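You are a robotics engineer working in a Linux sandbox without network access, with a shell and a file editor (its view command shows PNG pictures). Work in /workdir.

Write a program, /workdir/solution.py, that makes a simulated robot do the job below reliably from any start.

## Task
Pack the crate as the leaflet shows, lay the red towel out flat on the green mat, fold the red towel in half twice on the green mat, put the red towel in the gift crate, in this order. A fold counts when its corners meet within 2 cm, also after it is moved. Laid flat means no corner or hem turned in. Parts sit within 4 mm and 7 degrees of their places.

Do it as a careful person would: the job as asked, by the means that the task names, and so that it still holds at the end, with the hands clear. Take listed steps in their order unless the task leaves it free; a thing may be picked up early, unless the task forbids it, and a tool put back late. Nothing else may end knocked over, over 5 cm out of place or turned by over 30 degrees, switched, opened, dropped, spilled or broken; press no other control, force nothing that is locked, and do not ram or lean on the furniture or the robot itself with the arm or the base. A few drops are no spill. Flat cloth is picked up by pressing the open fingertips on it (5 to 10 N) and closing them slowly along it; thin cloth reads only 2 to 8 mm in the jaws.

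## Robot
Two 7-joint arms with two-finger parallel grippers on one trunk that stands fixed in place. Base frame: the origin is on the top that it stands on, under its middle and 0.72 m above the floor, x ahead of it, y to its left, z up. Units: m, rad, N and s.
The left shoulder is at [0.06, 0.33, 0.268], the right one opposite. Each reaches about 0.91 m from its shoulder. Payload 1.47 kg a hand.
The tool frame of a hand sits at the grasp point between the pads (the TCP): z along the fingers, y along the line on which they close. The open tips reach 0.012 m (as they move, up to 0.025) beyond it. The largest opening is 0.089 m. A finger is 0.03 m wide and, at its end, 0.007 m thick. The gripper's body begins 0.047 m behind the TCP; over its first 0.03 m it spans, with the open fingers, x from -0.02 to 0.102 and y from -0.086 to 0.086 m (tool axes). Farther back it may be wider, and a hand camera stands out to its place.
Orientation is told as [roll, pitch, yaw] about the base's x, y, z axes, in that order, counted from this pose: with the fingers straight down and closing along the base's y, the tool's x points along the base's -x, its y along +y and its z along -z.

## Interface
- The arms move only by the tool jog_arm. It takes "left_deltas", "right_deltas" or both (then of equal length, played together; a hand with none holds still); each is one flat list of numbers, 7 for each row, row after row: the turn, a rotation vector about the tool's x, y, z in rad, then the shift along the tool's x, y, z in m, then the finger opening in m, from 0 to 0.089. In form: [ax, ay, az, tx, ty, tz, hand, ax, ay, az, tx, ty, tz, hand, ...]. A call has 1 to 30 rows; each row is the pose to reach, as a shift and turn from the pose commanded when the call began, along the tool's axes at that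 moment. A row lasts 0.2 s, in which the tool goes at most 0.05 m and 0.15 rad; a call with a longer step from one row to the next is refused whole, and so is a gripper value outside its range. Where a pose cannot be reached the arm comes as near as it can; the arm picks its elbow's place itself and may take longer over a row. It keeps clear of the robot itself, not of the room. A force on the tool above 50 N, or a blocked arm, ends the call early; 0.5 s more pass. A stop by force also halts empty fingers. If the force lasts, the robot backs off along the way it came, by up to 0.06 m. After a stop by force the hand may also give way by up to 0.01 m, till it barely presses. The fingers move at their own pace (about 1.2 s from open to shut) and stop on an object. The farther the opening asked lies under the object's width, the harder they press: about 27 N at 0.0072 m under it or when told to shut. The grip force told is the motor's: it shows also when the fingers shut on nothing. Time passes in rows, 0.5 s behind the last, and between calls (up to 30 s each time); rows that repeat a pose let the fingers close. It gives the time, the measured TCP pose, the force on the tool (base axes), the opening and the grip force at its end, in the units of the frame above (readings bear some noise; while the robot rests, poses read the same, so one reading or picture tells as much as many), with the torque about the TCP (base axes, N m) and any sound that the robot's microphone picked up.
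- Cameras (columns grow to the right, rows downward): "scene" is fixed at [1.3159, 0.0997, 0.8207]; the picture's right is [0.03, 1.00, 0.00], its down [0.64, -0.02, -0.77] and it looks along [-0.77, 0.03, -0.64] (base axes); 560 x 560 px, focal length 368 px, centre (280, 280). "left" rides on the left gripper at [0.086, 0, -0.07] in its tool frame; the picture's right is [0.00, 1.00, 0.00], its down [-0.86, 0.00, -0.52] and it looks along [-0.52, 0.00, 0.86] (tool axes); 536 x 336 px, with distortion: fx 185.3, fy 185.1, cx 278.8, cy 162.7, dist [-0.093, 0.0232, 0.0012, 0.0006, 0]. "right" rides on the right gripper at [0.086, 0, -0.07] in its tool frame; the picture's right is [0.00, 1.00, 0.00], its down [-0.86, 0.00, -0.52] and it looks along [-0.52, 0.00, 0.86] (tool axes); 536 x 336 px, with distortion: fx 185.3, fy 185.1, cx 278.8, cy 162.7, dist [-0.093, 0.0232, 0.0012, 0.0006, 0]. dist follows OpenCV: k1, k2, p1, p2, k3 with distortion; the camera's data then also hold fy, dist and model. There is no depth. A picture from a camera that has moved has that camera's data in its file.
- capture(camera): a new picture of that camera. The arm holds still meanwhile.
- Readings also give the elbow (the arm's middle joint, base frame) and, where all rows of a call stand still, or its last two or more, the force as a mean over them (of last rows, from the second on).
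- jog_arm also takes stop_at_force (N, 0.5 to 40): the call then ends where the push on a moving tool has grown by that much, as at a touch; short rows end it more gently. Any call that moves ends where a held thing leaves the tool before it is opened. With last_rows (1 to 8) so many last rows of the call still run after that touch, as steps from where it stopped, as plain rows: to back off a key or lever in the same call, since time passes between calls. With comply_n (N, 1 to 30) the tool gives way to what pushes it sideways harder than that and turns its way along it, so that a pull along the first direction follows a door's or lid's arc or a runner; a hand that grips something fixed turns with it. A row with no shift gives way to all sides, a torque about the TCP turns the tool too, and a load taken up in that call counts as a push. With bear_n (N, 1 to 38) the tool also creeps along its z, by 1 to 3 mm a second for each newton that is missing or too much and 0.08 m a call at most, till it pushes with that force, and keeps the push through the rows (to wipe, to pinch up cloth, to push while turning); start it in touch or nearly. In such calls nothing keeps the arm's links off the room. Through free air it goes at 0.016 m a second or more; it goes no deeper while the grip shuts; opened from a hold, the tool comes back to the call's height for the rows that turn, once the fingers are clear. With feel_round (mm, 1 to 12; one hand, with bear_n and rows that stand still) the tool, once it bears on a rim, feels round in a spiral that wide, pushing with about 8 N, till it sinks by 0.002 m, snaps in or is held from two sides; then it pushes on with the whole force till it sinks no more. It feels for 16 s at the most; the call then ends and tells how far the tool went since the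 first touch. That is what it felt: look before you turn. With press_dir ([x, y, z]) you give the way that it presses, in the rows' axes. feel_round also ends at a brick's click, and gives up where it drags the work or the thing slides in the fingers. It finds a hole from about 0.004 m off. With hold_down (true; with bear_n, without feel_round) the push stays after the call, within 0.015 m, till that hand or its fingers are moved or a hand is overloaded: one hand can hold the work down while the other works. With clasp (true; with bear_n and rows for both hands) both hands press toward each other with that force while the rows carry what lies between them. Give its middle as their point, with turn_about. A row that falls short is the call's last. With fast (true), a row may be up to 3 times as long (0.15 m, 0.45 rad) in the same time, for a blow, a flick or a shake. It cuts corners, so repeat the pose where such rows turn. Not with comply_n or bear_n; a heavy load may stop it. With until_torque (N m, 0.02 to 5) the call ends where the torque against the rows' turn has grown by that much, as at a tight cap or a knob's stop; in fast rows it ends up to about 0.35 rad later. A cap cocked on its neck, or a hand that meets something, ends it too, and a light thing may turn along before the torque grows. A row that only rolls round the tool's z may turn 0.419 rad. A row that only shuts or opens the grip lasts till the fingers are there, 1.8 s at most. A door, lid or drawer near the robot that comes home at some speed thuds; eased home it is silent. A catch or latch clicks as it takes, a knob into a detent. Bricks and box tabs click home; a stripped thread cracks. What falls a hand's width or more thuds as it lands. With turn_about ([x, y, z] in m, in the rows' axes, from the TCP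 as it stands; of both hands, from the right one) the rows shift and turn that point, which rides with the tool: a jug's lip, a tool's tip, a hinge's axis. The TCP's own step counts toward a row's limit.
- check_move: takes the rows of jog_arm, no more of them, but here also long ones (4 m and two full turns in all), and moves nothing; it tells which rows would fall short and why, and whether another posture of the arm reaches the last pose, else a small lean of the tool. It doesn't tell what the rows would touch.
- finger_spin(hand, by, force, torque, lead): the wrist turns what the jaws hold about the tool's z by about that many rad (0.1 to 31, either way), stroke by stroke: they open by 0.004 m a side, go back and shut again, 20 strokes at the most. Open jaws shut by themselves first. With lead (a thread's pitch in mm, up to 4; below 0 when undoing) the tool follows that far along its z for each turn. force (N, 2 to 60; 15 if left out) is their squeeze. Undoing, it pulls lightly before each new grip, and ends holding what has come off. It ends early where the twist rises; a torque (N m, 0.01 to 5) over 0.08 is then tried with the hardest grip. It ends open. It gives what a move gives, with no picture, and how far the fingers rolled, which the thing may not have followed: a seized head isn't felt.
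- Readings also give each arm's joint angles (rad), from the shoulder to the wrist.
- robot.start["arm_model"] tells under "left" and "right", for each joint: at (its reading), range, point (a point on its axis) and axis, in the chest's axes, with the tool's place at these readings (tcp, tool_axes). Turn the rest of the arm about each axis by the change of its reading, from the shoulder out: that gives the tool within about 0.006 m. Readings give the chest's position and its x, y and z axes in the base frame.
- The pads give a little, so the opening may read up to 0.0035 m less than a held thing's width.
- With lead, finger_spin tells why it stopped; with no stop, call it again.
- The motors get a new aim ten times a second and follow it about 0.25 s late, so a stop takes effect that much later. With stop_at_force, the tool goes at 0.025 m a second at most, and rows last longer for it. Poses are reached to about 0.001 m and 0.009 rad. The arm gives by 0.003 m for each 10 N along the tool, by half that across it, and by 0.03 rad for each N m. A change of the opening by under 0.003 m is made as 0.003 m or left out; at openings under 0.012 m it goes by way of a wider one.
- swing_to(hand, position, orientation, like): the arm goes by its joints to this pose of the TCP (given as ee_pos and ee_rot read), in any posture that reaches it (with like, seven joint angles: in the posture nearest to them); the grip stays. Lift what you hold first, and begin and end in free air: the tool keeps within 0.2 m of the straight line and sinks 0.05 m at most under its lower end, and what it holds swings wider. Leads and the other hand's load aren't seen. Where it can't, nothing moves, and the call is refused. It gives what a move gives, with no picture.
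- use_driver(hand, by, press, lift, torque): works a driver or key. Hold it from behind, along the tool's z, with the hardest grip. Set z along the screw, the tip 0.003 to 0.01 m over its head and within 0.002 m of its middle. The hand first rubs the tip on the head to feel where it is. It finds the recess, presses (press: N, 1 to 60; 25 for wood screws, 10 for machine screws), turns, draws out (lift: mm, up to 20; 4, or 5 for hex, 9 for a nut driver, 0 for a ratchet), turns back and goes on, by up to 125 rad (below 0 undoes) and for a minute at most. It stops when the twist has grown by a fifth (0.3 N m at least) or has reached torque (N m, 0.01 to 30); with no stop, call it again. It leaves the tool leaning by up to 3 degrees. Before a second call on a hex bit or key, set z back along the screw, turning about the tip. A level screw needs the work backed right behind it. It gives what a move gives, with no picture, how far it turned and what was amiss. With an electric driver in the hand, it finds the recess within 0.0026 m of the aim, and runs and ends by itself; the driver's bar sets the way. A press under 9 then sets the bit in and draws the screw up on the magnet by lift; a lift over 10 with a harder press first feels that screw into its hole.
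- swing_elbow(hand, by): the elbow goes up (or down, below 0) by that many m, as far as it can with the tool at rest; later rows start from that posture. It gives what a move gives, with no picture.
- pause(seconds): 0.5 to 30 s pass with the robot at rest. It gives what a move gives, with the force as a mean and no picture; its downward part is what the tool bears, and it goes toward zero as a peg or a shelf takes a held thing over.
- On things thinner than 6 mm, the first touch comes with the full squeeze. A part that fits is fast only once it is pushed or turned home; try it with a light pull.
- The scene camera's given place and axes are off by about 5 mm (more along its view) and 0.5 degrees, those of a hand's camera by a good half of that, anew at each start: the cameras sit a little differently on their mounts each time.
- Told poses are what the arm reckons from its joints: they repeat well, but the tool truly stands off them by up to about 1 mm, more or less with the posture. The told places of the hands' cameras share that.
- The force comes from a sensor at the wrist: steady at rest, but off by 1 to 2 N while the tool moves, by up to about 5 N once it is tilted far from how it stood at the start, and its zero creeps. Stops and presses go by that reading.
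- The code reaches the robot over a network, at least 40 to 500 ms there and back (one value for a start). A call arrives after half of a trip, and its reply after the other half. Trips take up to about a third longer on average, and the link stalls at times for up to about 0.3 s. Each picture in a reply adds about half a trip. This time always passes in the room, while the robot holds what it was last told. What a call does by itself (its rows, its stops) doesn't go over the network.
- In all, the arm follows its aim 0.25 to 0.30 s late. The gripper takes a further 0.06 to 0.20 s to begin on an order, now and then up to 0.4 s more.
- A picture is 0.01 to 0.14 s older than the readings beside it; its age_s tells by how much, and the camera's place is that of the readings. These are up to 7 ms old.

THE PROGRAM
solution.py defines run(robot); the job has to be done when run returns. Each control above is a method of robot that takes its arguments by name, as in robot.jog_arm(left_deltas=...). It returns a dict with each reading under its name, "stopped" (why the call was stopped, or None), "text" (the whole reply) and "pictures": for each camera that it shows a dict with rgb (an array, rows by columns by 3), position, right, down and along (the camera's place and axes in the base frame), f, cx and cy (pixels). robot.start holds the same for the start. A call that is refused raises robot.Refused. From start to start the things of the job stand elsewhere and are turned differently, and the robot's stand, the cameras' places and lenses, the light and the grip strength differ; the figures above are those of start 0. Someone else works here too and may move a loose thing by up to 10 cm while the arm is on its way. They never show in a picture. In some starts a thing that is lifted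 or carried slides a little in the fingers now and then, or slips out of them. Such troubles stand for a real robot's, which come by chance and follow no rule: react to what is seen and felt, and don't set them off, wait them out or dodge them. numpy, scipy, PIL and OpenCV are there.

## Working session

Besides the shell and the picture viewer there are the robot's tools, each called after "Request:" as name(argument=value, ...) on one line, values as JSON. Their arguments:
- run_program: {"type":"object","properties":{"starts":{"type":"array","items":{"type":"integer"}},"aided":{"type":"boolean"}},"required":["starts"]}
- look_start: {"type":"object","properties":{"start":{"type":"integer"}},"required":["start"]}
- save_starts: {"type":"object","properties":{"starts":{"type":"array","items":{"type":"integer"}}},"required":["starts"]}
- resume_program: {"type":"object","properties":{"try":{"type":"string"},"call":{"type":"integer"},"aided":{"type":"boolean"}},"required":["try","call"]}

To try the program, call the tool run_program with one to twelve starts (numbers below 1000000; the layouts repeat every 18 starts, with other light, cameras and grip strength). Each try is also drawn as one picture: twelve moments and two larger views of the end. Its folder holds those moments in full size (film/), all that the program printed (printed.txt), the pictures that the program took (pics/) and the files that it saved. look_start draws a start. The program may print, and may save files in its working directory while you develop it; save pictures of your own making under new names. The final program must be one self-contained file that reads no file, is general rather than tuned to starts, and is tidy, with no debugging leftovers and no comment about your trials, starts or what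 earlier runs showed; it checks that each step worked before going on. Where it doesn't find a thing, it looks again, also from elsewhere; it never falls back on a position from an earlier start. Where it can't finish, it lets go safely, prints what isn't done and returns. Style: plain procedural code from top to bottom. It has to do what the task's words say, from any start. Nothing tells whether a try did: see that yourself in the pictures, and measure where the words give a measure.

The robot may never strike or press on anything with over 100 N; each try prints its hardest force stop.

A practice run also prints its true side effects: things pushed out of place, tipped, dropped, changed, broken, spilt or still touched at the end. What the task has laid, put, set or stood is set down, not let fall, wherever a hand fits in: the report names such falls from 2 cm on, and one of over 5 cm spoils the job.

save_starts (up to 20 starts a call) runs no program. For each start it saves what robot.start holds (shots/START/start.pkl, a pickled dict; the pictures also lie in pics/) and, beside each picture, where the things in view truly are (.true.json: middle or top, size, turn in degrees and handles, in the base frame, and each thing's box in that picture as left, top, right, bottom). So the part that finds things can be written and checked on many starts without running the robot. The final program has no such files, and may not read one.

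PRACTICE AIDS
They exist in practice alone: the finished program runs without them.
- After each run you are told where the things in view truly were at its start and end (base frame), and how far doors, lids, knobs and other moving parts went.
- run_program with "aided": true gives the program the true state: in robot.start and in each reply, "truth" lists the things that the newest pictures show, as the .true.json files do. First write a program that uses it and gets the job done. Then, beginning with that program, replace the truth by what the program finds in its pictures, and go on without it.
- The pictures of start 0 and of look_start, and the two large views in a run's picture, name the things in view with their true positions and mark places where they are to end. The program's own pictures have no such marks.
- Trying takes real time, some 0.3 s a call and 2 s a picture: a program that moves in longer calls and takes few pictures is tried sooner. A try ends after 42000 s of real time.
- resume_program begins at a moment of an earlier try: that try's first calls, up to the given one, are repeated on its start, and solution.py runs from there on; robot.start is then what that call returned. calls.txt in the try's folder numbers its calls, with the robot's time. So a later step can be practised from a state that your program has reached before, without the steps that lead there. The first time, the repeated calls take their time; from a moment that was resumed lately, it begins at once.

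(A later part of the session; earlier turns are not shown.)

```bash
cd /workdir; cat src/e_towel.py
```

```text
# ---------------------------------------------------------------- seeing the towel

TOWEL = np.array([0.395, 0.275])
PITCH = 0.028           # of the flowers in a row; the rows run along the long hems
MAP_CELL = 0.002


def disc(radius):
    return cv2.getStructuringElement(cv2.MORPH_ELLIPSE, (2 * radius + 1,) * 2)


def largest_part(mask):
    parts, count = ndimage.label(mask)
    return parts == 1 + np.argmax(np.bincount(parts.ravel(), minlength=2)[1:])


def cloth_on(picture, points):
    """Which points of a grid with 2 mm between them the towel covers, its white flowers included."""
    hue, saturation, value = np.moveaxis(picture["hsv"], -1, 0)
    red = coloured(picture, "red") & picture["free"]
    pale = (saturation < 0.45) & (value > 0.55) & ~coloured(picture, "green") & picture["free"]
    red, pale = np.moveaxis(sample(np.dstack([red, pale]), project(picture, points)) > 0.5, -1, 0)
    red = cv2.morphologyEx(red.astype(np.uint8), cv2.MORPH_OPEN, disc(1))
    parts, count = ndimage.label(cv2.morphologyEx(pale.astype(np.uint8), cv2.MORPH_OPEN, disc(2)))
    flowers = (np.bincount(parts.ravel()) < 200)[parts]
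    cloth = cv2.morphologyEx(red | flowers, cv2.MORPH_CLOSE, disc(5))
    return ndimage.binary_fill_holes(largest_part(cloth & cv2.dilate(red, disc(7))))


def towel_map(aside=0.0):
    """A grid on the table, the towel's part of it and the picture, taken by the left hand from above."""
    centre = on_mat(0, 0.035)
    eye = at_height(centre, 0.36) + way(aside, 0)
    make_room("left", eye)
    travel("left", *viewpoint(eye, heading(way(0, -1)), 0.2), 0.2, OPEN)
    cells, picture = grid(centre, 0.4, MAP_CELL) + (MAT_TOP + 0.002) * UP, look("left")
    cloth = cloth_on(picture, cells)
    if cloth.sum() * MAP_CELL ** 2 < 0.005:
        raise Trouble("the towel is not in sight")
    note("map", corners())
    return cells, cloth, picture


def right_angles(cells, cloth):
    """The points where the outline is like a flat corner, each with the way into the cloth and its misfit."""
    offsets = grid((0, 0), 0.032, MAP_CELL)
    apart = np.linalg.norm(offsets, axis=-1)
    ways, misfits = [along(angle) for angle in np.radians(np.arange(0, 360, 6))], []
    for inward in ways:
        wedge = expit((offsets @ inward - np.abs(offsets @ np.cross(UP, inward))) / 0.0007)
        weights = (apart < 0.033) / (apart + 0.012)
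        wrong = cv2.filter2D(cloth.astype(np.float32), -1, weights * (1 - 2 * wedge)) + (weights * wedge).sum()
        misfits.append(wrong / (weights * wedge).sum())
    least, which = np.min(misfits, 0), np.argmin(misfits, 0)
    tips = (least < 0.35) & (least == ndimage.minimum_filter(least, 21))
    return [(tip, ways[number], misfit) for tip, number, misfit in zip(cells[tips], which[tips], least[tips])]


def flowers_on(cells, cloth, picture):
    rgb = sample(picture["rgb"], project(picture, cells))
    pale = rgb[..., 1] / (rgb[..., 0] + 10)
    low, high = np.percentile(pale[cloth], [25, 97])
    pale = np.clip((pale - low) / (high - low), 0, 1) * cloth
    blobs = ndimage.gaussian_filter(pale, 2.0) - ndimage.gaussian_filter(pale, 4.0)
    tops = (blobs == ndimage.maximum_filter(blobs, footprint=disc(5))) & (blobs > 0.12)
    weights = np.maximum(blobs, 0)[..., None] ** 2
    sums = cv2.filter2D(np.dstack([cells * weights, weights]), -1, disc(3) * 1.0)[tops]
    return sums[:, :3] / sums[:, 3:]


def row_share(flowers, start, end, across):
    """The share of a line beside which a row of flowers lies open to view, as along an uncovered long hem."""
    spots = (flowers - start) @ np.c_[unit(end - start), across]
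    spots = spots[(spots[:, 1] > -0.02) & (spots[:, 1] < 0.055)]
    gaps = spots[None] - spots[:, None]
    linked = (np.abs(np.linalg.norm(gaps, axis=-1) - PITCH) < 0.0025) & (gaps[..., 0] > 0.86 * PITCH)
    beyond = np.arange(0.02, norm(end - start) - 0.02, 0.005)[:, None] - spots[linked.any(1), 0]
    return ((beyond > 0) & (beyond < PITCH)).any(1).mean()


def height_at(place, pictures):
    """The height at which both pictures show the same pattern, for what the first shows at a place."""
    eye = camera(pictures[0])[0]
    heights = np.arange(0, 0.08, 0.003)
    patch = (grid(place, 0.018, MAP_CELL) + place[2] * UP).reshape(-1, 3)
    patches = eye + (1 - heights / eye[2])[:, None, None] * (patch - eye)
    reds = [sample(cv2.GaussianBlur(coloured(picture, "red") * 1.0, (0, 0), 1.0), project(picture, patches))
            for picture in pictures]
    return heights[np.argmin(((reds[0] - reds[1]) ** 2).sum(1))]


def frame_of(cells, cloth):
    """The middle of the least rectangle round the towel, its axes (the first along the mat) and its sides."""
    near = state["mat"][2]
    middle, sides, angle = cv2.minAreaRect(cells[cloth][:, :2].astype(np.float32))
    yaw = near + wrap(np.radians(angle) - near, np.pi / 2)
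    axes = np.array([along(yaw), along(yaw - np.pi / 2)])
    spread = cells[cloth] @ axes.T
    low, high = np.percentile(spread, [1.5, 98.5], axis=0)
    return at_height((low + high) / 2 @ axes, MAT_TOP), axes, (high - low) / 0.97


# ---------------------------------------------------------------- taking hold of it

PRESS = 6.5
RIDGE = 0.013           # how far the fingers close while they press
TIP_DEPTH = 0.018       # of a pinch across a corner, from its tip
NO_LEAN = np.zeros(3)


def reaching(hand, place, facing, lean=NO_LEAN, level=False):
    """Fingers down with the camera on the side of facing, tipped by lean and as the reach asks.

    With level, the reach does not lift one fingertip above the other.
    """
    out = facing if level else unit(at_height(place - SHOULDER[hand], 0))
    for more in sorted(np.arange(-1.3, 1.31, 0.05), key=lambda more: abs(more - 0.01)):
        axes = tool_axes(heading(-facing), lean + more * out)
        body = min((place + axes @ [x, y, -0.047])[2] for x, y in ((0, 0.086), (0, -0.086), (0.102, 0)))
        if 0.205 < wrist_reach(hand, place, axes) < (0.71 if level else 0.66) and body > 0.015:
            return axes
    raise Trouble(f"the {hand} hand cannot reach the towel")


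def can_pinch(hand, place):
    """Whether a place is in reach, and clear of the crate, the leaflet and the table's edge."""
    u, v = (place - on_mat(0, 0)) @ np.c_[way(1, 0), way(0, 1)]
    return 0.17 < norm((place - SHOULDER[hand])[:2]) < 0.72 and -0.25 < u < 0.205 and -0.19 < v < 0.185


def clear_away(hand):
    back_off(hand)
    if hand == "right" and aim(hand)[0][2] < SAFE_HEIGHT - 0.01:
        stand_by(hand)
    else:
        park(hand)


def make_room(hand, place):
    """Sends the other hand away if it is idle and near a place that this one is to go to."""
    other = OTHER[hand]
    if not holds_cloth(other) and norm((aim(other)[0] - place)[:2]) < 0.27:
        clear_away(other)


def approach(hand, place, axes, width):
    """Goes to a pose low over the mat; from far off, by way of the place past the leaflet."""
    make_room(hand, place)
    if hand == "right" and norm((aim(hand)[0] - on_mat(0, 0))[:2]) > 0.45:
        stand_by(hand)
    travel(hand, place, axes, 0.12, width)


def shut_on_cloth(hand):
    """Fingers that meet a thick fold stop too soon; a second bite holds it firmly."""
    set_fingers(hand, 0.0)
    if grip_force(hand) < 18:
        set_fingers(hand, opening(hand) + 0.005)
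        set_fingers(hand, 0.0)


def touch_mat(hand, tips):
    """Lowers fingertips that reach that far beyond the grasp point till they touch the cloth."""
    return descend(hand, tips + 0.015, 3.0) or descend(hand, tips - 0.008, 3.0, step=0.0015)


def gather(hand, middle, facing, span, above=0.045, toward=NO_LEAN):
    """Presses the open fingertips on the cloth to both sides of middle, and closes them along it."""
    axes = reaching(hand, at_height(middle, 0.03), facing, level=True)

    def row(width, z):
        return at_height(middle, z) + (span - width) / 2 * toward - tip_length(width) * axes[:, 2], axes, width

    approach(hand, *row(span, above))
    touch_mat(hand, tip_length(span))
    widths = [span, span, *np.linspace(span, RIDGE, int(span / 0.006)), RIDGE]
    for _ in range(2):
        z = (aim(hand)[0] + tip_length(opening(hand)) * axes[:, 2])[2]
        play({hand: [row(width, z) for width in widths]}, bear_n=PRESS, press_dir=list(-axes[2]))
        widths = [width for width in widths if width < opening(hand) - 0.004]
        if "left the tool" not in (state["now"]["stopped"] or "") or not widths:
            break
    rise(hand, aim(hand)[0][2] + 0.0065)     # the table's drag would hold the fingers back
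    shut_on_cloth(hand)
    rise(hand, aim(hand)[0][2] + 0.01)
    note("gathered", hand, mm(middle), opening(hand), grip_force(hand))


def holds_cloth(hand):
    return state["asked"][hand] == 0 and opening(hand) > 0.0004


def pinch(hand, middle, facing, span, **options):
    if not can_pinch(hand, middle):
        raise Trouble(f"the {hand} hand cannot reach the towel")
    for wider in (0.0, 0.012):
        gather(hand, middle, facing, min(span + wider, OPEN), **options)
        if opening(hand) > 0.0014:
            return
    raise Trouble(f"the {hand} hand did not get hold of the towel")


def carry(goals, step=0.03):
    """Moves hands that hold the towel together, in straight lines, to their (place, axes)."""
    count = max(len(line(aim(hand), goal, step)) for hand, goal in goals.items())
    stopped = play({hand: line(aim(hand), goal, count=count) for hand, goal in goals.items()})
    if stopped or not all(map(holds_cloth, goals)):
        raise Trouble("the towel could not be carried on")
    for hand in goals:
        raise_elbow(hand)


def facing_of(hand):
    return -along(yaw_and_lean(aim(hand)[1])[0])


def overhang(axes):
    """How far the lean of a hand takes the cloth in its fingertips off the place under the grasp point."""
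    return 0.02 * (axes[:, 2] + UP)


def held_at(hand):
    return aim(hand)[0] + overhang(aim(hand)[1])


def hold_out(right, direction, length, step=0.03, facings=None):
    """Carries the towel till the right hand holds it at right and the left one that far from there.

    The hands turn with the line between them, unless they are told which way to face.
    """
    twist = turn((heading(direction) - heading(held_at("left") - held_at("right"))) * UP)
    facings, goals = facings or [twist @ facing_of(hand) for hand in HANDS], {}
    for hand, place, facing in zip(HANDS, (right + length * unit(direction), right), facings):
        axes = reaching(hand, place, facing)
        goals[hand] = place - overhang(axes), axes
    carry(goals, step)


def tighten(step=0.01):
    """Draws the hands apart till the towel pulls at them; gives the length of cloth between them."""
    direction = unit(held_at("left") - held_at("right"))
    slack = (force("right") - force("left")) @ direction / 2
    while norm(held_at("left") - held_at("right")) < norm(TOWEL):
        move("left", aim("left")[0] + step * direction)
        if not all(map(holds_cloth, HANDS)):
            break
        if (force("right") - force("left")) @ direction / 2 > slack + 0.9:
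            note("taut", round(norm(held_at("left") - held_at("right")), 3), corners())
            return norm(held_at("left") - held_at("right"))
    raise Trouble("the towel does not hang from both hands")


def let_go(hands=HANDS, width=0.04):
    play({hand: [(*aim(hand), width)] for hand in hands})
    play({hand: line(aim(hand), (aim(hand)[0] - 0.07 * aim(hand)[1][:, 2], aim(hand)[1]), count=3)
          for hand in hands})


def back_off(hand):
    """Takes a hand that leans toward its own base outward, to where it can stand upright."""
    place, axes = aim(hand)
    out = at_height(place - SHOULDER[hand], 0)
    if norm(out) < 0.26:
        move(hand, at_height(SHOULDER[hand] + 0.26 * unit(out), max(place[2], 0.12)))


def put_down():
    """Lays whatever the hands still hold of the towel on the mat, and takes the right arm out of the way."""
    lifted = [hand for hand in HANDS if holds_cloth(hand) and aim(hand)[0][2] > 0.09]
    if len(lifted) == 2:
        middle = (aim("left")[0] + aim("right")[0]) / 2
        for place in (on_mat(-0.03, 0.04, max(middle[2], 0.4)), on_mat(-0.05, -0.02, 0.06)):
            shift = place - (aim("left")[0] + aim("right")[0]) / 2
            play({hand: line(aim(hand), (aim(hand)[0] + shift, aim(hand)[1])) for hand in HANDS})
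    for hand in HANDS[::-1]:
        if lifted != [hand] and state["asked"][hand] < 0.03:
            let_go([hand])
    if lifted != ["right"]:
        clear_away("right")
    if lifted != ["left"]:
        back_off("left")
    if len(lifted) == 1:
        drag_out(lifted[0])
    if lifted == ["right"]:
        clear_away("right")


def drag_out(hand):
    """Trails the towel down along the mat with one hand, so that its lowest corner comes to lie free."""
    start, end = ((-0.14, 0.04), (0.15, 0.07)) if hand == "left" else ((-0.05, 0.1), (-0.1, -0.15))
    facing = way(0, 1) if hand == "left" else way(1, 0)
    park(OTHER[hand])
    rise(hand, 0.48)
    for place in (on_mat(*start, 0.48), on_mat(*start, 0.33), on_mat(*end, 0.05)):
        travel(hand, place, reaching(hand, place, facing), 0.0)
    let_go([hand], 0.06)


# ---------------------------------------------------------------- laying it flat

ROUNDS = 14
CORNERS = np.array([[1, -1], [-1, -1], [1, 1], [-1, 1]])    # near left, near right, far left, far right
HANGING_END = 0.44   # the height at which the right hand takes the end of the hanging towel


def pointing(hand):
    """The way that a hand points when it holds the towel in the air."""
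    return heading(state["hanging"] - SHOULDER[hand]) - (1.0 if hand == "left" else 0.0)


def level_hand(hand, lean=1.4):
    return tool_axes(pointing(hand) + np.pi, lean * along(pointing(hand)))


def hanging_tips(picture, top):
    """The towel's points that seem to hang farthest from top, taken to lie in the upright plane under it."""
    eye = camera(picture)[0]
    across = np.cross(UP, unit(at_height(top - eye, 0)))
    plane = (top + np.arange(-0.2, 0.2, MAP_CELL)[:, None] * across
             - np.arange(0, 0.65, MAP_CELL)[:, None, None] * UP)
    cloth = cloth_on(picture, plane)
    if cloth.sum() < 200 or plane[cloth][:, 2].max() < eye[2] - 0.05:
        return []
    apart = np.linalg.norm(plane - top, axis=-1) * cloth
    tips = (apart == ndimage.maximum_filter(apart, 11)) & (apart > apart.max() - 0.05)
    return list(plane[tips][np.argsort(-apart[tips])])


def matched_point(pictures, seen):
    """Moves a point along the last picture's line of sight to where all show the same pattern round it."""
    eye = camera(pictures[-1])[0]
    offsets = grid((0, 0), 0.04, MAP_CELL).reshape(-1, 3)
    patch = seen + offsets[:, :1] * np.cross(UP, unit(seen - eye)) + offsets[:, 1:2] * UP
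    scales = np.arange(0.45, 1.55, 0.01)
    patches = eye + scales[:, None, None] * (patch - eye)
    reds = [sample(cv2.GaussianBlur(coloured(picture, "red") * 1.0, (0, 0), 2.5), project(picture, patches))
            for picture in pictures]
    weights = np.exp(-(offsets ** 2).sum(1) / (2 * 0.016 ** 2))
    unlike = sum((red - reds[-1]) ** 2 @ weights for red in reds[:-1])
    return eye + scales[np.argmin(unlike)] * (seen - eye)


def lowest_corner():
    """Lowers the hanging towel till its end is in front of the right hand, and finds that corner."""
    ahead, aside = along(pointing("right")), along(pointing("right") + np.pi / 2)
    view = at_height(state["hanging"], HANGING_END) - 0.17 * ahead
    travel("right", view, level_hand("right"), 0.0, OPEN)
    for _ in range(4):
        tips = hanging_tips(look("right"), pose("left")[0])
        down = min(tips[0][2] - HANGING_END if tips else 0.12, aim("left")[0][2] - HANGING_END - 0.2)
        if down < 0.025:
            break
        carry({"left": (aim("left")[0] - down * UP, aim("left")[1])}, step=0.015)
    top, pictures = pose("left")[0], []
    for side in (-0.05, 0.05, 0.0):
        move("right", view + side * aside)
        pictures.append(look("right"))
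    tips = hanging_tips(pictures[-1], top)
    if not tips:
        raise Trouble("the towel does not hang from the hand")
    return max((matched_point(pictures, tip) for tip in tips), key=lambda tip: norm(tip - top))


def take_lowest():
    """Takes the lowest corner of the towel that the left hand holds up; gives the length between."""
    for _ in range(3):
        state["now"] = state["robot"].pause(seconds=2.0)
        tip = lowest_corner()
        length = norm(pose("left")[0] - tip)
        note("lowest", mm(tip), length, corners())
        if length < 0.28:
            raise Trouble("the towel hangs in a bunch")
        grip = tip + 0.012 * UP
        lean = np.interp(grip[2], [0.33, 0.41, 0.5], [1.1, 1.4, 1.6])     # keeps the wrist above the leaflet
        before = grip - 0.09 * along(pointing("right"))
        move("right", before, level_hand("right", lean))
        move("right", grip, step=0.02)
        shut_on_cloth("right")
        if holds_cloth("right"):
            return length
        move("right", before, width=OPEN)
    raise Trouble("the hanging corner was missed")


def pinch_corner(hand, tip, inward):
    """Takes a corner by its two hems. The left camera looks away from its base, the right one at the cloth."""
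    facing = inward * np.sign(inward @ (tip - SHOULDER[hand])) if hand == "left" else inward
    pinch(hand, tip + TIP_DEPTH * inward, facing, 0.075, above=0.07)


def take_free_corner(cells, cloth, picture):
    """The left hand takes the point of the outline that is most like a corner lying alone on the mat."""
    pictures, middle = [picture, towel_map(0.12)[2]], cells[cloth].mean(0)

    def doubt(corner):
        tip, inward, misfit = corner
        return (height_at(tip + 0.012 * inward, pictures) + 0.07 * misfit - 0.1 * norm(tip - middle)
                + 0.01 * times_tried(tip))

    free = [corner for corner in right_angles(cells, cloth) if can_pinch("left", corner[0] + TIP_DEPTH * corner[1])]
    if not free:
        inner = cells[cv2.erode(cloth.astype(np.uint8), disc(5)) > 0]
        nearest = min(inner, key=lambda cell: norm(cell - on_mat(0, 0.05)))
        free = [(nearest, unit(middle - on_mat(0, 0.05)), 1.0)]
    tip, inward, _ = min(free, key=doubt)
    state["tried"].append(tip)
    pinch_corner("left", tip, inward)


def lay_down(right, direction, length, drop, last=0.0):
    """Trails the towel, which hangs down by drop, toward the robot, till right is only last away.

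    One that is not laid out in full lands farther off, so that its lower hem is still drawn smooth.
    """
    back = np.cross(direction, UP)
    path = (drop, drop + 0.1, 0.03), (drop, drop, 0.02), (0.05, 0.065, 0.02)
    if last:
        path = (drop + 0.055, drop + 0.1, 0.03), (drop + 0.055, drop, 0.02), (0.2, 0.17, 0.02), (last, 0.16, 0.02)
    for far, z, step in (*path, (last, 0.038, 0.012)):
        hold_out(at_height(right + far * back, z), direction, length, step)
    note("laid", corners())


def lay_by_diagonal(view):
    """Hangs the towel up by a corner, takes the lowest one too, and lays it down doubled between them.

    The right hand keeps its corner.
    """
    slant = way(0.64, 0.77)
    take_free_corner(*view)
    travel("left", at_height(state["hanging"], 0.87), level_hand("left", 1.55), 0.5)
    length = take_lowest()
    hold_out(on_mat(-0.28, -0.07, 0.38), slant, max(length - 0.07, 0.25), facings=(-slant, slant))
    lay_down(on_mat(-0.125, -0.22), slant, tighten() - 0.022, 0.22)
    let_go(["left"], 0.05)
    back_off("left")


def arms_clear(right, left):
    """Whether the right hand gets to its place without coming under the left arm."""
    arm = at_height(left - SHOULDER["left"], 0)
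    out = at_height(right - SHOULDER["left"], 0)
    return norm(out - np.clip(out @ arm / (arm @ arm), 0, 1) * arm) > 0.15 and np.cross(out, arm)[2] > 0


def open_hem(cells, cloth, picture):
    """The ends, right and left, of the best long hem that no other layer covers, and the way across it."""
    flowers, corners_seen = flowers_on(cells, cloth, picture), right_angles(cells, cloth)
    ends = {hand: [end for end in corners_seen if can_pinch(hand, end[0] + TIP_DEPTH * end[1])
                   and times_tried(end[0]) < 2] for hand in HANDS}
    if holds_cloth("right"):
        held = at_height(aim("right")[0], cells[0, 0, 2])
        ends["right"] = [end for end in ends["right"] if norm(end[0] - held) > 0.1] + [(held, way(0.3, 0.95), None)]
    best, least = None, 0.5
    for right, left in product(ends["right"], ends["left"]):
        length, hem = norm(left[0] - right[0]), unit(left[0] - right[0])
        if 0.29 < length < 0.41 and min(right[1] @ hem, -left[1] @ hem) > 0.3 and arms_clear(right[0], left[0]):
            across = np.cross(UP, hem) * np.sign(np.cross(hem, right[1] + left[1])[2])
            share = row_share(flowers, right[0], left[0], across)
            far = ((right[0] + left[0]) / 2 - on_mat(0, 0)) @ way(-0.5, 0.87)
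            doubt = 0.7 * (1 - share) + left[2] + (right[2] or 0.13) + 1.5 * max(0, 0.375 - length) - 0.8 * far
            note("pair", mm(right[0]), mm(left[0]), round(share, 2), round(doubt, 2)) if share > 0.5 else 0
            if share > 0.65 and doubt < least:
                best, least = (right, left, across), doubt
    return best


def lay_by_hem(right, left, across):
    """Hangs the towel up by a long hem and lays it down, which leaves the other long hem flat and free.

    Taken by such a flat hem, it is laid in its place on the mat; else askew, where both hands reach.
    """
    length, hem = norm(left[0] - right[0]), unit(left[0] - right[0])
    flat = length > TOWEL[0] - 0.016 and max(left[2], right[2] or 1.0) < 0.15 and abs(left[1] @ right[1]) < 0.4
    note("hem", mm(right[0]), mm(left[0]), flat)
    state["tried"] += [left[0]]
    if holds_cloth("right") and right[2]:
        let_go(["right"])
    for hand, (tip, inward, misfit), side in (("left", left, -1), ("right", right, 1)):
        if flat:
            pinch(hand, tip + 0.017 * side * hem + 0.014 * across, side * hem, 0.04)
        elif misfit:
            pinch_corner(hand, tip, inward)
    carry({hand: (at_height(aim(hand)[0], 0.2), aim(hand)[1]) for hand in HANDS})
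    state["tried"] = []
    if flat:
        hold_out(on_mat(-0.19, -0.02, 0.36), way(0.93, 0.37), length - 0.048)
        length = tighten(0.005) - 0.001
        lay_down(on_mat(-0.008 - length / 2, -0.075), way(1, 0.03), length, 0.258)
    else:
        hold_out(on_mat(-0.2, -0.06, 0.43), way(0.75, 0.66), length - 0.05)
        base_in_way = distance_of("left", state["mat"]) < 0.4
        end, slant = ((-0.1, -0.215), 0.4) if base_in_way else ((-0.175, -0.195), 0.1)
        lay_down(on_mat(*end), unit(way(1, slant)), tighten() - 0.01, 0.255, 0.09)
    let_go(width=0.05)
    back_off("left")
    stand_by("right")


def smooth_corner(hand, corner, inward, facing):
    """Strokes a corner's tip outward with the shut fingers and pats it down."""
    axes = reaching(hand, at_height(corner, 0.03), facing)
    lowest = 0.007 * abs(axes[2, 1]) + 0.015 * abs(axes[2, 0])

    def above(depth, gap):
        return at_height(corner + depth * inward, MAT_TOP + lowest + gap) - tip_length(0) * axes[:, 2]

    approach(hand, above(0.13, 0.06), axes, 0.0)
    move(hand, above(0.11, 0.005), step=0.015)
    move(hand, above(0.008, 0.004), step=0.01)
    descend(hand, above(0, -0.008)[2], 3.0, step=0.001)
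    move(hand, aim(hand)[0] - 0.06 * axes[:, 2])
    note("smoothed", hand, mm(corner), corners())


def smooth_corners(cells, cloth, gaps):
    """Strokes out the corners that are amiss, and both near ones if the towel lacks width."""
    middle, axes, sides = frame_of(cells, cloth)
    far = np.percentile((cells[cloth] - middle) @ axes[1], 98.5) + 0.004
    for (side, end), gap in zip(CORNERS, gaps):
        if gap > 0.009 or (end < 0 and sides[1] < TOWEL[1] - 0.008):
            hand = "right" if side < 0 and end < 0 else "left"
            corner = middle + side * (TOWEL[0] / 2 - 0.008) * axes[0] + (far - (end < 0) * TOWEL[1]) * axes[1]
            inward = -unit(end * axes[1] + 0.3 * side * axes[0])
            while distance_of(hand, corner) < 0.09:
                corner = corner + 0.002 * inward
            smooth_corner(hand, corner, inward, axes[1])
            back_off(hand)
            if hand == "right":
                stand_by(hand)


def corner_gaps(cells, cloth):
    """How much is missing from each corner of the towel's outline."""
    middle, axes, sides = frame_of(cells, cloth)
    gaps = []
    for signs in CORNERS:
        out = signs * ((cells[cloth] - middle) @ axes.T) - sides / 2
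        out = out[(out > -0.06).all(1)]
        gaps.append((out.max(0).sum() - out.sum(1).max()) / 2 ** 0.5 if len(out) else 1.0)
    return np.array(gaps)


def spread_out(cells, cloth, short):
    """Whether the towel lies on the mat as a rectangle that lacks no more than short of its length and width."""
    middle, _, sides = frame_of(cells, cloth)
    full = cloth.sum() * MAP_CELL ** 2 / sides.prod()
    if full > 0.9: note("spread", mm(middle), sides, round(full, 3), corner_gaps(cells, cloth))
    extent = np.abs((cells[cloth] - on_mat(0, 0)) @ np.c_[way(1, 0), way(0, 1)]).max(0)
    return (sides > TOWEL - short).all() and full > 0.95 and (extent < np.array(MAT_SIZE) / 2 + 0.015).all()


def lay_out():
    """Goes on spreading the towel till it lies flat; gives its map."""
    smoothed, troubled = 0, False
    for _ in range(ROUNDS):
        try:
            if troubled:
                put_down()
            troubled, held = False, holds_cloth("right")
            view = cells, cloth, _ = towel_map(0.03 if held else 0.0)
            if not held and spread_out(cells, cloth, np.array([0.02, 0.04])):
                short = np.array([0.016, 0.008 + 0.003 * smoothed])
                gaps = np.where(CORNERS[:, 0] > 0, *(corner_gaps(*towel_map(aside)[:2]) for aside in (0.16, -0.16)))
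                note("gaps", gaps)
                if spread_out(cells, cloth, short) and gaps.max() < 0.0105 + 0.001 * smoothed:
                    return view
                if smoothed < 2:
                    smoothed += 1
                    smooth_corners(cells, cloth, gaps)
                    continue
            smoothed, hem = 0, open_hem(*view)
            if hem:
                lay_by_hem(*hem)
            elif held:
                put_down()
            else:
                lay_by_diagonal(view)
        except Trouble as trouble:
            print("Once more:", trouble)
            note("TROUBLE", trouble, corners())
            troubled = True
    raise Trouble("the towel could not be laid flat")
```

```bash
cd /workdir; cat src/a_motion.py
```

```text
"""Packs the gift crate, lays the towel flat, folds it twice and puts it into the crate."""
from itertools import product

import cv2
import numpy as np
from scipy import ndimage
from scipy.optimize import least_squares
from scipy.spatial.transform import Rotation
from scipy.special import expit

UP = np.array([0.0, 0.0, 1.0])
DOWN_POSE = np.diag([-1.0, 1.0, -1.0])      # tool axes at roll = pitch = yaw = 0
CAMERA_AT = np.array([0.086, 0.0, -0.07])   # hand camera, in the tool frame
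HANDS = ("left", "right")
OTHER = {"left": "right", "right": "left"}
SHOULDER = {"left": np.array([0.06, 0.33, 0.268]), "right": np.array([0.06, -0.33, 0.268])}
JOINT_SENSE = {"left": -1, "right": 1}     # the arms mirror each other
OPEN = 0.089
WRIST = 0.247          # how far the wrist lies behind the grasp point
CARRY_HEIGHT = 0.19    # of a hand that takes a part over the others
SAFE_HEIGHT = 0.34     # of a hand that passes over the leaflet

state = {}      # the robot, its last readings, the openings asked and what was found so far


class Trouble(Exception):
    """A step could not be finished."""


# ---------------------------------------------------------------- geometry

def turn(vector):
    return cv2.Rodrigues(np.asarray(vector, float))[0]


def turn_between(a, b):
    """Rotation vector, in base axes, that takes the axes a to the axes b."""
    return Rotation.from_matrix(b @ a.T).as_rotvec()


def along(angle):
    return np.array([np.cos(angle), np.sin(angle), 0.0])


def heading(vector):
    return np.arctan2(vector[1], vector[0])


def norm(vector):
    return float(np.linalg.norm(vector))


def unit(vector):
    return vector / max(norm(vector), 1e-9)


def wrap(angle, period=2 * np.pi):
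    return (angle + period / 2) % period - period / 2


def at_height(point, z):
    return np.array([point[0], point[1], z])


def tool_axes(yaw, lean=(0, 0, 0)):
    """Fingers down at that yaw, then tipped toward the level vector lean by its length."""
    return turn(np.cross(lean, UP)) @ turn(yaw * UP) @ DOWN_POSE


def yaw_and_lean(axes):
    fingers = axes[:, 2]
    lean = unit(at_height(fingers, 0)) * np.arccos(np.clip(-fingers[2], -1, 1))
    return heading(-(turn(np.cross(UP, lean)) @ axes)[:, 0]), lean


# ---------------------------------------------------------------- moving the arms

def pose(hand):
    now = state["now"]
    axes = Rotation.from_euler("xyz", now[hand + "_ee_rot"]).as_matrix() @ DOWN_POSE
    return np.array(now[hand + "_ee_pos"]), axes


def aim(hand):
    return state["aim"].get(hand) or pose(hand)


def opening(hand):
    return state["now"][hand + "_gripper_width"]


def grip_force(hand):
    return state["now"][hand + "_grip_force"]


def force(hand):
    return np.array(state["now"][hand + "_force"])


def wrench(hand):
    return np.array([state["now"][hand + "_force"], state["now"][hand + "_ft_torque"]])


def tip_length(width):
    """How far the fingertips reach beyond the grasp point at an opening."""
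    return np.interp(width, [0.015, 0.03, 0.045, 0.06, 0.075, OPEN], [0.025, 0.0247, 0.0235, 0.0212, 0.0172, 0.012])


def bearing_of(hand, place):
    return heading(place[:2] - SHOULDER[hand][:2])


def distance_of(hand, place):
    return norm(place[:2] - SHOULDER[hand][:2])


def wrist_reach(hand, place, axes):
    return norm(place - WRIST * axes[:, 2] - SHOULDER[hand])


def cramped(hand, place, axes):
    """Whether a pose brings the wrist so near the shoulder that the elbow has to swing down."""
    return wrist_reach(hand, place, axes) < 0.2


def deltas(hand, rows):
    """Rows of (place, axes, opening) in the form that the arm takes; turns may pass half a round."""
    (here, axes), flat, last = aim(hand), [], np.zeros(3)
    for place, row_axes, width in rows:
        twist = axes.T @ turn_between(axes, row_axes)
        last = min(twist, twist - 2 * np.pi * unit(twist), key=lambda other: norm(other - last))
        flat += [*last, *(axes.T @ (place - here)), width]
    return {hand + "_deltas": [float(value) for value in flat]}


def play(paths, **options):
    """Runs rows of (place, axes[, opening]) for one or both hands; tells whether it was stopped."""
    if any(cramped(hand, *row[:2]) and not cramped(hand, *aim(hand)) for hand in paths for row in paths[hand]):
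        raise Trouble("a hand would come too near its own base")
    count = max(len(rows) for rows in paths.values())
    for first in range(0, count, 30):
        orders = {}
        for hand, rows in paths.items():
            part = []
            for row in (rows + rows[-1:] * count)[first:min(first + 30, count)]:
                if len(row) > 2:
                    state["asked"][hand] = row[2]
                part.append((*row[:2], state["asked"][hand]))
            orders.update(deltas(hand, part))
            state["aim"][hand] = part[-1][:2]
        state["now"] = state["robot"].jog_arm(**orders, **options)
        for hand in paths:
            follow_aim(hand, bool(state["now"]["stopped"] or "bear_n" in options))
        if state["now"]["stopped"] or "out of reach" in state["now"]["text"]:
            return True
    return False


def follow_aim(hand, lost):
    """Keeps track of the commanded pose, which the readings only show in coarse steps."""
    (place, axes), (true_place, true_axes) = aim(hand), pose(hand)
    shift, twist = true_place - place, turn_between(axes, true_axes)
    lost = lost or norm(shift) > 0.01 or norm(twist) > 0.06
    share = 1.0 if lost else 0.2 if norm(force(hand)) < 1.5 else 0.0
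    state["aim"][hand] = place + share * shift, turn(share * twist) @ axes


def line(start, end, step=0.04, count=None):
    shift, twist = end[0] - start[0], turn_between(start[1], end[1])
    count = count or int(max(norm(shift) / step, norm(twist) / 0.13)) + 1
    return [(start[0] + shift * k / count, turn(twist * k / count) @ start[1])
            for k in range(1, count + 1)]


def polar(hand, place, axes):
    """A pose about the shoulder. The yaw is counted so that the last joint never meets its stop."""
    out = place - SHOULDER[hand]
    bearing = heading(out)
    yaw, lean = yaw_and_lean(axes)
    return np.r_[norm(out[:2]), bearing, place[2], (yaw - bearing) % (2 * np.pi),
                 (turn(-bearing * UP) @ lean)[:2]]


def arc(hand, start, end, straight=False):
    """Rows that lead round the arm's own base; with straight, they leave the line only where the base is near."""
    a, b = polar(hand, *start), polar(hand, *end)
    wrist = np.pi - JOINT_SENSE[hand] * state["now"][hand + "_joint angles"][6]
    a[3] = wrist + wrap(a[3] - wrist)
    for count in range(1, 300):
        rows = []
        for k in range(count + 1):
            reach, bearing, z, yaw, lean_x, lean_y = a + (b - a) * k / count
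            if straight:
                chord = start[0] + (end[0] - start[0]) * k / count
                reach, bearing = max(distance_of(hand, chord), min(reach, 0.28)), bearing_of(hand, chord)
            rows.append((at_height(SHOULDER[hand] + reach * along(bearing), z),
                         tool_axes(yaw + bearing, turn(bearing * UP) @ [lean_x, lean_y, 0])))
        if all(norm(q[0] - p[0]) < 0.04 and norm(turn_between(p[1], q[1])) < 0.13
               for p, q in zip(rows, rows[1:])):
            return rows[1:]


def move(hand, place, axes=None, width=None, step=0.04, **options):
    if width is not None:
        state["asked"][hand] = width
    start = aim(hand)
    return play({hand: line(start, (place, start[1] if axes is None else axes), step)}, **options)


def raised(hand, place, axes, height):
    """A pose at that height at least; it is drawn toward the base if the arm would else be stretched."""
    high, most = at_height(place, max(height, place[2])), max(0.66, wrist_reach(hand, place, axes))
    while wrist_reach(hand, high, axes) > most and distance_of(hand, high) > 0.3:
        high = high - 0.01 * along(bearing_of(hand, place))
    return high, axes


def travel(hand, place, axes, height=None, width=None):
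    """Up to a clear height, round the base, and down to the place. A part is carried over the table."""
    if width is not None:
        state["asked"][hand] = width
    mend_posture(hand)
    start = aim(hand)
    if height is None:
        height = max(CARRY_HEIGHT, start[0][2])
    lifted, above = raised(hand, *start, height), raised(hand, place, axes, height)
    rows = line(start, lifted) if height > start[0][2] + 0.002 else []
    rows += arc(hand, lifted, above, straight=bool(state["places"]) and grip_force(hand) > 5)
    rows += line(above, (place, axes)) if above[0][2] > place[2] + 0.002 else []
    if play({hand: rows}):
        raise Trouble(state["now"]["stopped"] or f"the {hand} arm does not reach that far")
    raise_elbow(hand)


def descend(hand, z, touch, step=0.005):
    """Straight down to z, or till the push has grown by touch; tells whether it met something."""
    place, axes = aim(hand)
    touched = move(hand, at_height(place, z), step=step, stop_at_force=touch)
    if touched:
        place, axes = line((place, axes), pose(hand), count=2)[0]
        state["aim"][hand] = at_height(place, pose(hand)[0][2]), axes
    return touched


def rise(hand, z):
    move(hand, at_height(aim(hand)[0], max(z, aim(hand)[0][2])))


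def set_fingers(hand, width):
    play({hand: [(*aim(hand), width)]})


def can_reach(hand, place, axes):
    rows = arc(hand, aim(hand), (at_height(place, max(place[2], 0.15)), axes))
    rows = rows[::-1][::len(rows) // 10 + 1][::-1] + [(place, axes)]
    orders = deltas(hand, [(*row, state["asked"][hand]) for row in rows])
    return "short" not in state["robot"].check_move(**orders)["text"]


def wrist_turn(hand, place, yaw):
    """How far a yaw at that place turns the wrist from the middle of its range."""
    return abs(wrap(yaw - bearing_of(hand, place) - np.pi))


def raise_elbow(hand):
    """Brings an elbow that has swung out sideways back over the line from shoulder to wrist."""
    place, axes = pose(hand)
    sideways = np.cross(UP, unit(at_height(place - WRIST * axes[:, 2] - SHOULDER[hand], 0)))
    if abs((np.array(state["now"][hand + "_elbow"]) - SHOULDER[hand]) @ sideways) > 0.06:
        state["now"] = state["robot"].swing_elbow(hand=hand, by=0.3)
        follow_aim(hand, True)


def mend_posture(hand):
    """Turns back an upper arm that has swung round its shoulder: from there the elbow would sink."""
    if abs(state["now"][hand + "_joint angles"][2]) < np.pi / 2:
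        return
    out = at_height(aim(hand)[0] - SHOULDER[hand], 0)
    rise(hand, 0.2)
    move(hand, aim(hand)[0] + max(0.0, 0.34 - norm(out)) * unit(out))
    now, joints = state["now"], state["now"][hand + "_joint angles"]
    like = [float(JOINT_SENSE[hand] * heading(out)), 0.0, 0.0, joints[3], 0.0, joints[5], joints[6]]
    try:
        state["now"] = state["robot"].swing_to(hand=hand, position=list(now[hand + "_ee_pos"]),
                                               orientation=list(now[hand + "_ee_rot"]), like=like)
    except state["robot"].Refused:
        return
    follow_aim(hand, True)
```

```bash
cd /workdir; grep -n "^def " src/d_pack.py src/c_things.py src/b_vision.py | awk -F: '{printf "%s:%s %s\n",$1,$2,$3}' | sed 's/src\///; s/def //' | cut -c1-110 | tr '\n' ';'; echo; cat dev/ed.py; cat verbose.py
```

```text
d_pack.py:6 look_along(hand, bearings);d_pack.py:16 park(hand);d_pack.py:23 stand_by(hand);d_pack.py:30 views_round(hand, place, z);d_pack.py:44 views_over(hand, place);d_pack.py:55 find(what, spot, pictures, hand="left", bearing=0.6);d_pack.py:65 survey(start);d_pack.py:81 measure_crate(guess, calibrate=False);d_pack.py:100 follow_crate();d_pack.py:112 look_at_crate(view, height=None);d_pack.py:121 place_in_crate(name);d_pack.py:131 holds_part(hand, width);d_pack.py:135 grip_part(hand, name, width);d_pack.py:141 release(hand, slack=0.009);d_pack.py:147 leaning(yaw, lean);d_pack.py:152 upright_pose(hand, name, place, z, lean);d_pack.py:162 stand(hand, name, place, floor, lean=0.0, height=None);d_pack.py:168 stand_aside(hand, name, lean=0.0);d_pack.py:184 refine_board(pictures, name, guess);d_pack.py:192 measure_boards(hand, rack);d_pack.py:214 grip_pose(place, z, flip=0.0);d_pack.py:218 take_board(hand, name, goal);d_pack.py:237 passing(name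, gaps, softness);d_pack.py:250 push_to(z, unloaded);d_pack.py:256 slide_in(name, flip, doubt);d_pack.py:300 stands_in_place(name);d_pack.py:315 put_board(name, flip);d_pack.py:342 tin_grip(hand, name);d_pack.py:360 refine_tin(pictures, name, guess, foot);d_pack.py:377 take_tin(hand, name);d_pack.py:397 put_tin(name, lean);d_pack.py:427 hand_for(name, place);d_pack.py:433 locate(name, last_seen);d_pack.py:456 in_frame(frame, place, axes);d_pack.py:460 grips_from_above(name, up);d_pack.py:478 meetings(giver, name, grip);d_pack.py:491 strain(hand, place, axes);d_pack.py:498 times_tried(place);d_pack.py:502 slide_clear(hand, middle);d_pack.py:511 pick_up(hand, name, frame);d_pack.py:537 hand_over(name, giving, taking);d_pack.py:551 free_hands(name);d_pack.py:565 find_standing(name, last_seen);d_pack.py:579 pack_part(name);d_pack.py:595 pack_with_retries(name, last_seen=None);d_pack.py:612 find_parts(pictures);d_pack.py:621 pack_crate(pictures);c_things.py:33 crate_outline();c_things.py:61 part_outline(name, foot);c_things.py:68 edge_colour(name);c_things.py:73 mat_outline();c_things.py:77 shifted(place, x, y, yaw=0.0);c_things.py:82 way(u, v);c_things.py:87 on_mat(u, v, z=0.0);c_things.py:91 pixels_of(picture, outline, place);c_things.py:99 mat_pixels(picture);c_things.py:113 spot_mat(pictures);c_things.py:120 balance_colours(pictures);c_things.py:131 spot_crate(pictures, area=WORK_AREA);c_things.py:138 spot_tin(pictures, name, area=WORK_AREA);c_things.py:146 spot_boards(pictures, name, area=WORK_AREA, yaws=HALF_TURN, count=1);c_things.py:154 spot_rack(pictures, area=WORK_AREA);c_things.py:165 telltale(picture, name);c_things.py:178 likeness(pictures, name, middles, axes, gap);c_things.py:198 spot_pose(pictures, name, around, reach);c_things.py:222 marks(name);c_things.py:231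 right_way_round(pictures, name, middle, axes);b_vision.py:18 prepared(picture, hand);b_vision.py:35 look(hand);b_vision.py:39 viewpoint(eye, yaw, tilt);b_vision.py:45 camera(picture);b_vision.py:51 project(picture, points);b_vision.py:63 sample(image, pixels, border=cv2.BORDER_CONSTANT);b_vision.py:69 coloured(picture, colour);b_vision.py:75 contrast(picture, colour);b_vision.py:84 grid(centre, reach, cell=CELL);b_vision.py:90 votes(pictures, colour, heights, cells, ignore=None);b_vision.py:102 search(layer, cells, size, yaws, count=1, margin=0.006);b_vision.py:125 edge(start, end, face, other, spacing, least=1);b_vision.py:133 prism(corners, low, high, spacing);b_vision.py:145 rectangle(length, width);b_vision.py:149 level_frame(place);b_vision.py:153 free_frame(values);b_vision.py:157 find_edges(picture, outline, frame, colour, reach);b_vision.py:186 fit(pictures, outline, colour, guess, reaches=(4, 2.5, 1.5), frame=level_frame, calibrate=Fals;b_vision.py:215 best_fit(pictures, outline, colour, guesses, reaches=(4, 2.5, 1.5));
"tiny editor for src/: replace whole functions or strings"
import re
class F:
    def __init__(s,p): s.p='/workdir/src/'+p; s.s=open(s.p).read()
    def sub(s,name,new):
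        m=re.search(r'^def %s\(.*?(?=^def |^# -----|^[A-Z_]+(, [A-Z_]+)* = |\Z)'%name,s.s,re.S|re.M); assert m,name
        s.s=s.s[:m.start()]+(new.strip('\n')+'\n\n\n' if new else '')+s.s[m.end():]; return s
    def rep(s,a,b):
        assert s.s.count(a)==1,(s.s.count(a),a); s.s=s.s.replace(a,b); return s
    def __enter__(s): return s
    def __exit__(s,t,*a):
        if t is None: open(s.p,'w').write(s.s.rstrip('\n')+'\n')
"python verbose.py [minutes]: self-contained solution.py that keeps the notes and writes log.txt"
import glob,sys
s='\n\n'.join(open(f).read() for f in sorted(glob.glob('/workdir/src/*.py')))
h=open('/workdir/dev/h.py').read(); spy=h[h.index('class Spy'):h.index('def source')]
spy=spy.replace("t=time.time(); s.n+=1","t=time.time(); s.n+=1\n            if t-T0[0]>%d: raise TimeoutError('practice time is up')"%(60*int(sys.argv[1])))
s+='''

import time,pickle,traceback
np.set_printoptions(precision=4,suppress=True,linewidth=170)
T0=[0]
'''+spy+'''
def note(*a):
    state['robot'].note(*a)
    if a[0]=='FLAT' and thing('red towel'): ORDER[:]=[{(0,0):0,(0,1):1,(1,1):2,(1,0):3}[(int(toM(p)[0]>0),int(toM(p)[1]>0.03))] for p in thing('red towel')[0]['own_corners']]
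    if 'mat' in state and 'crate' in state: pickle.dump({**{k:state[k] for k in ('mount','gains','mat','crate')},'hanging':on_mat(-0.15,0.02)},open('cal.pkl','wb'))
def thing(name): return [t for t in state['robot'].truth or [] if t['name']==name]
def toM(p):
    d=np.array(p)-on_mat(0,0); return np.array([d@way(1,0),d@way(0,1),d[2]])
def mm(p): return '(%d,%d,%d)'%tuple(np.round(toM(p)*1e3))
def corners():
    t=thing('red towel')
    return (' '.join(map(mm,t[0]['own_corners'])),t[0]['lies_open'],t[0]['top_z']) if t else ''
def rel():
    t=thing('red towel')
    if not t: return ''
    c=np.array([toM(p) for p in t[0]['own_corners']])*1e3; c=c[np.argsort(ORDER)] if ORDER else c
    return ' '.join('(%d,%d,%d)'%tuple(p) for p in np.round(np.r_[c[:1],c[1:]-c[0]*[1,1,0]])), round(max(norm(a-b) for a in c for b in c)), t[0]['top_z']
ORDER=[]
def part(name): return [(t['centre'],t['yaw'],t['tilt'],t['foot_top_z'][0]) for t in thing(name.replace("first ","").replace("second ",""))]
job=run
def run(robot):
    T0[0]=time.time()
    try: job(Spy(robot))
    except Exception as e:
        print('CRASH',repr(e)); note('FAILED',repr(e),[(x.name,x.lineno) for x in traceback.extract_tb(e.__traceback__)][1:7])
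    note('END',round((time.time()-T0[0])/60),'min',time.strftime('%H:%M'))
'''
if len(sys.argv)>2: s+='\nimport os,re\nSTART=int((re.findall(r"start(\\d+)",os.getcwd()) or [0])[-1])\n'+open(sys.argv[2]).read()
open('/workdir/solution.py','w').write(s)
```

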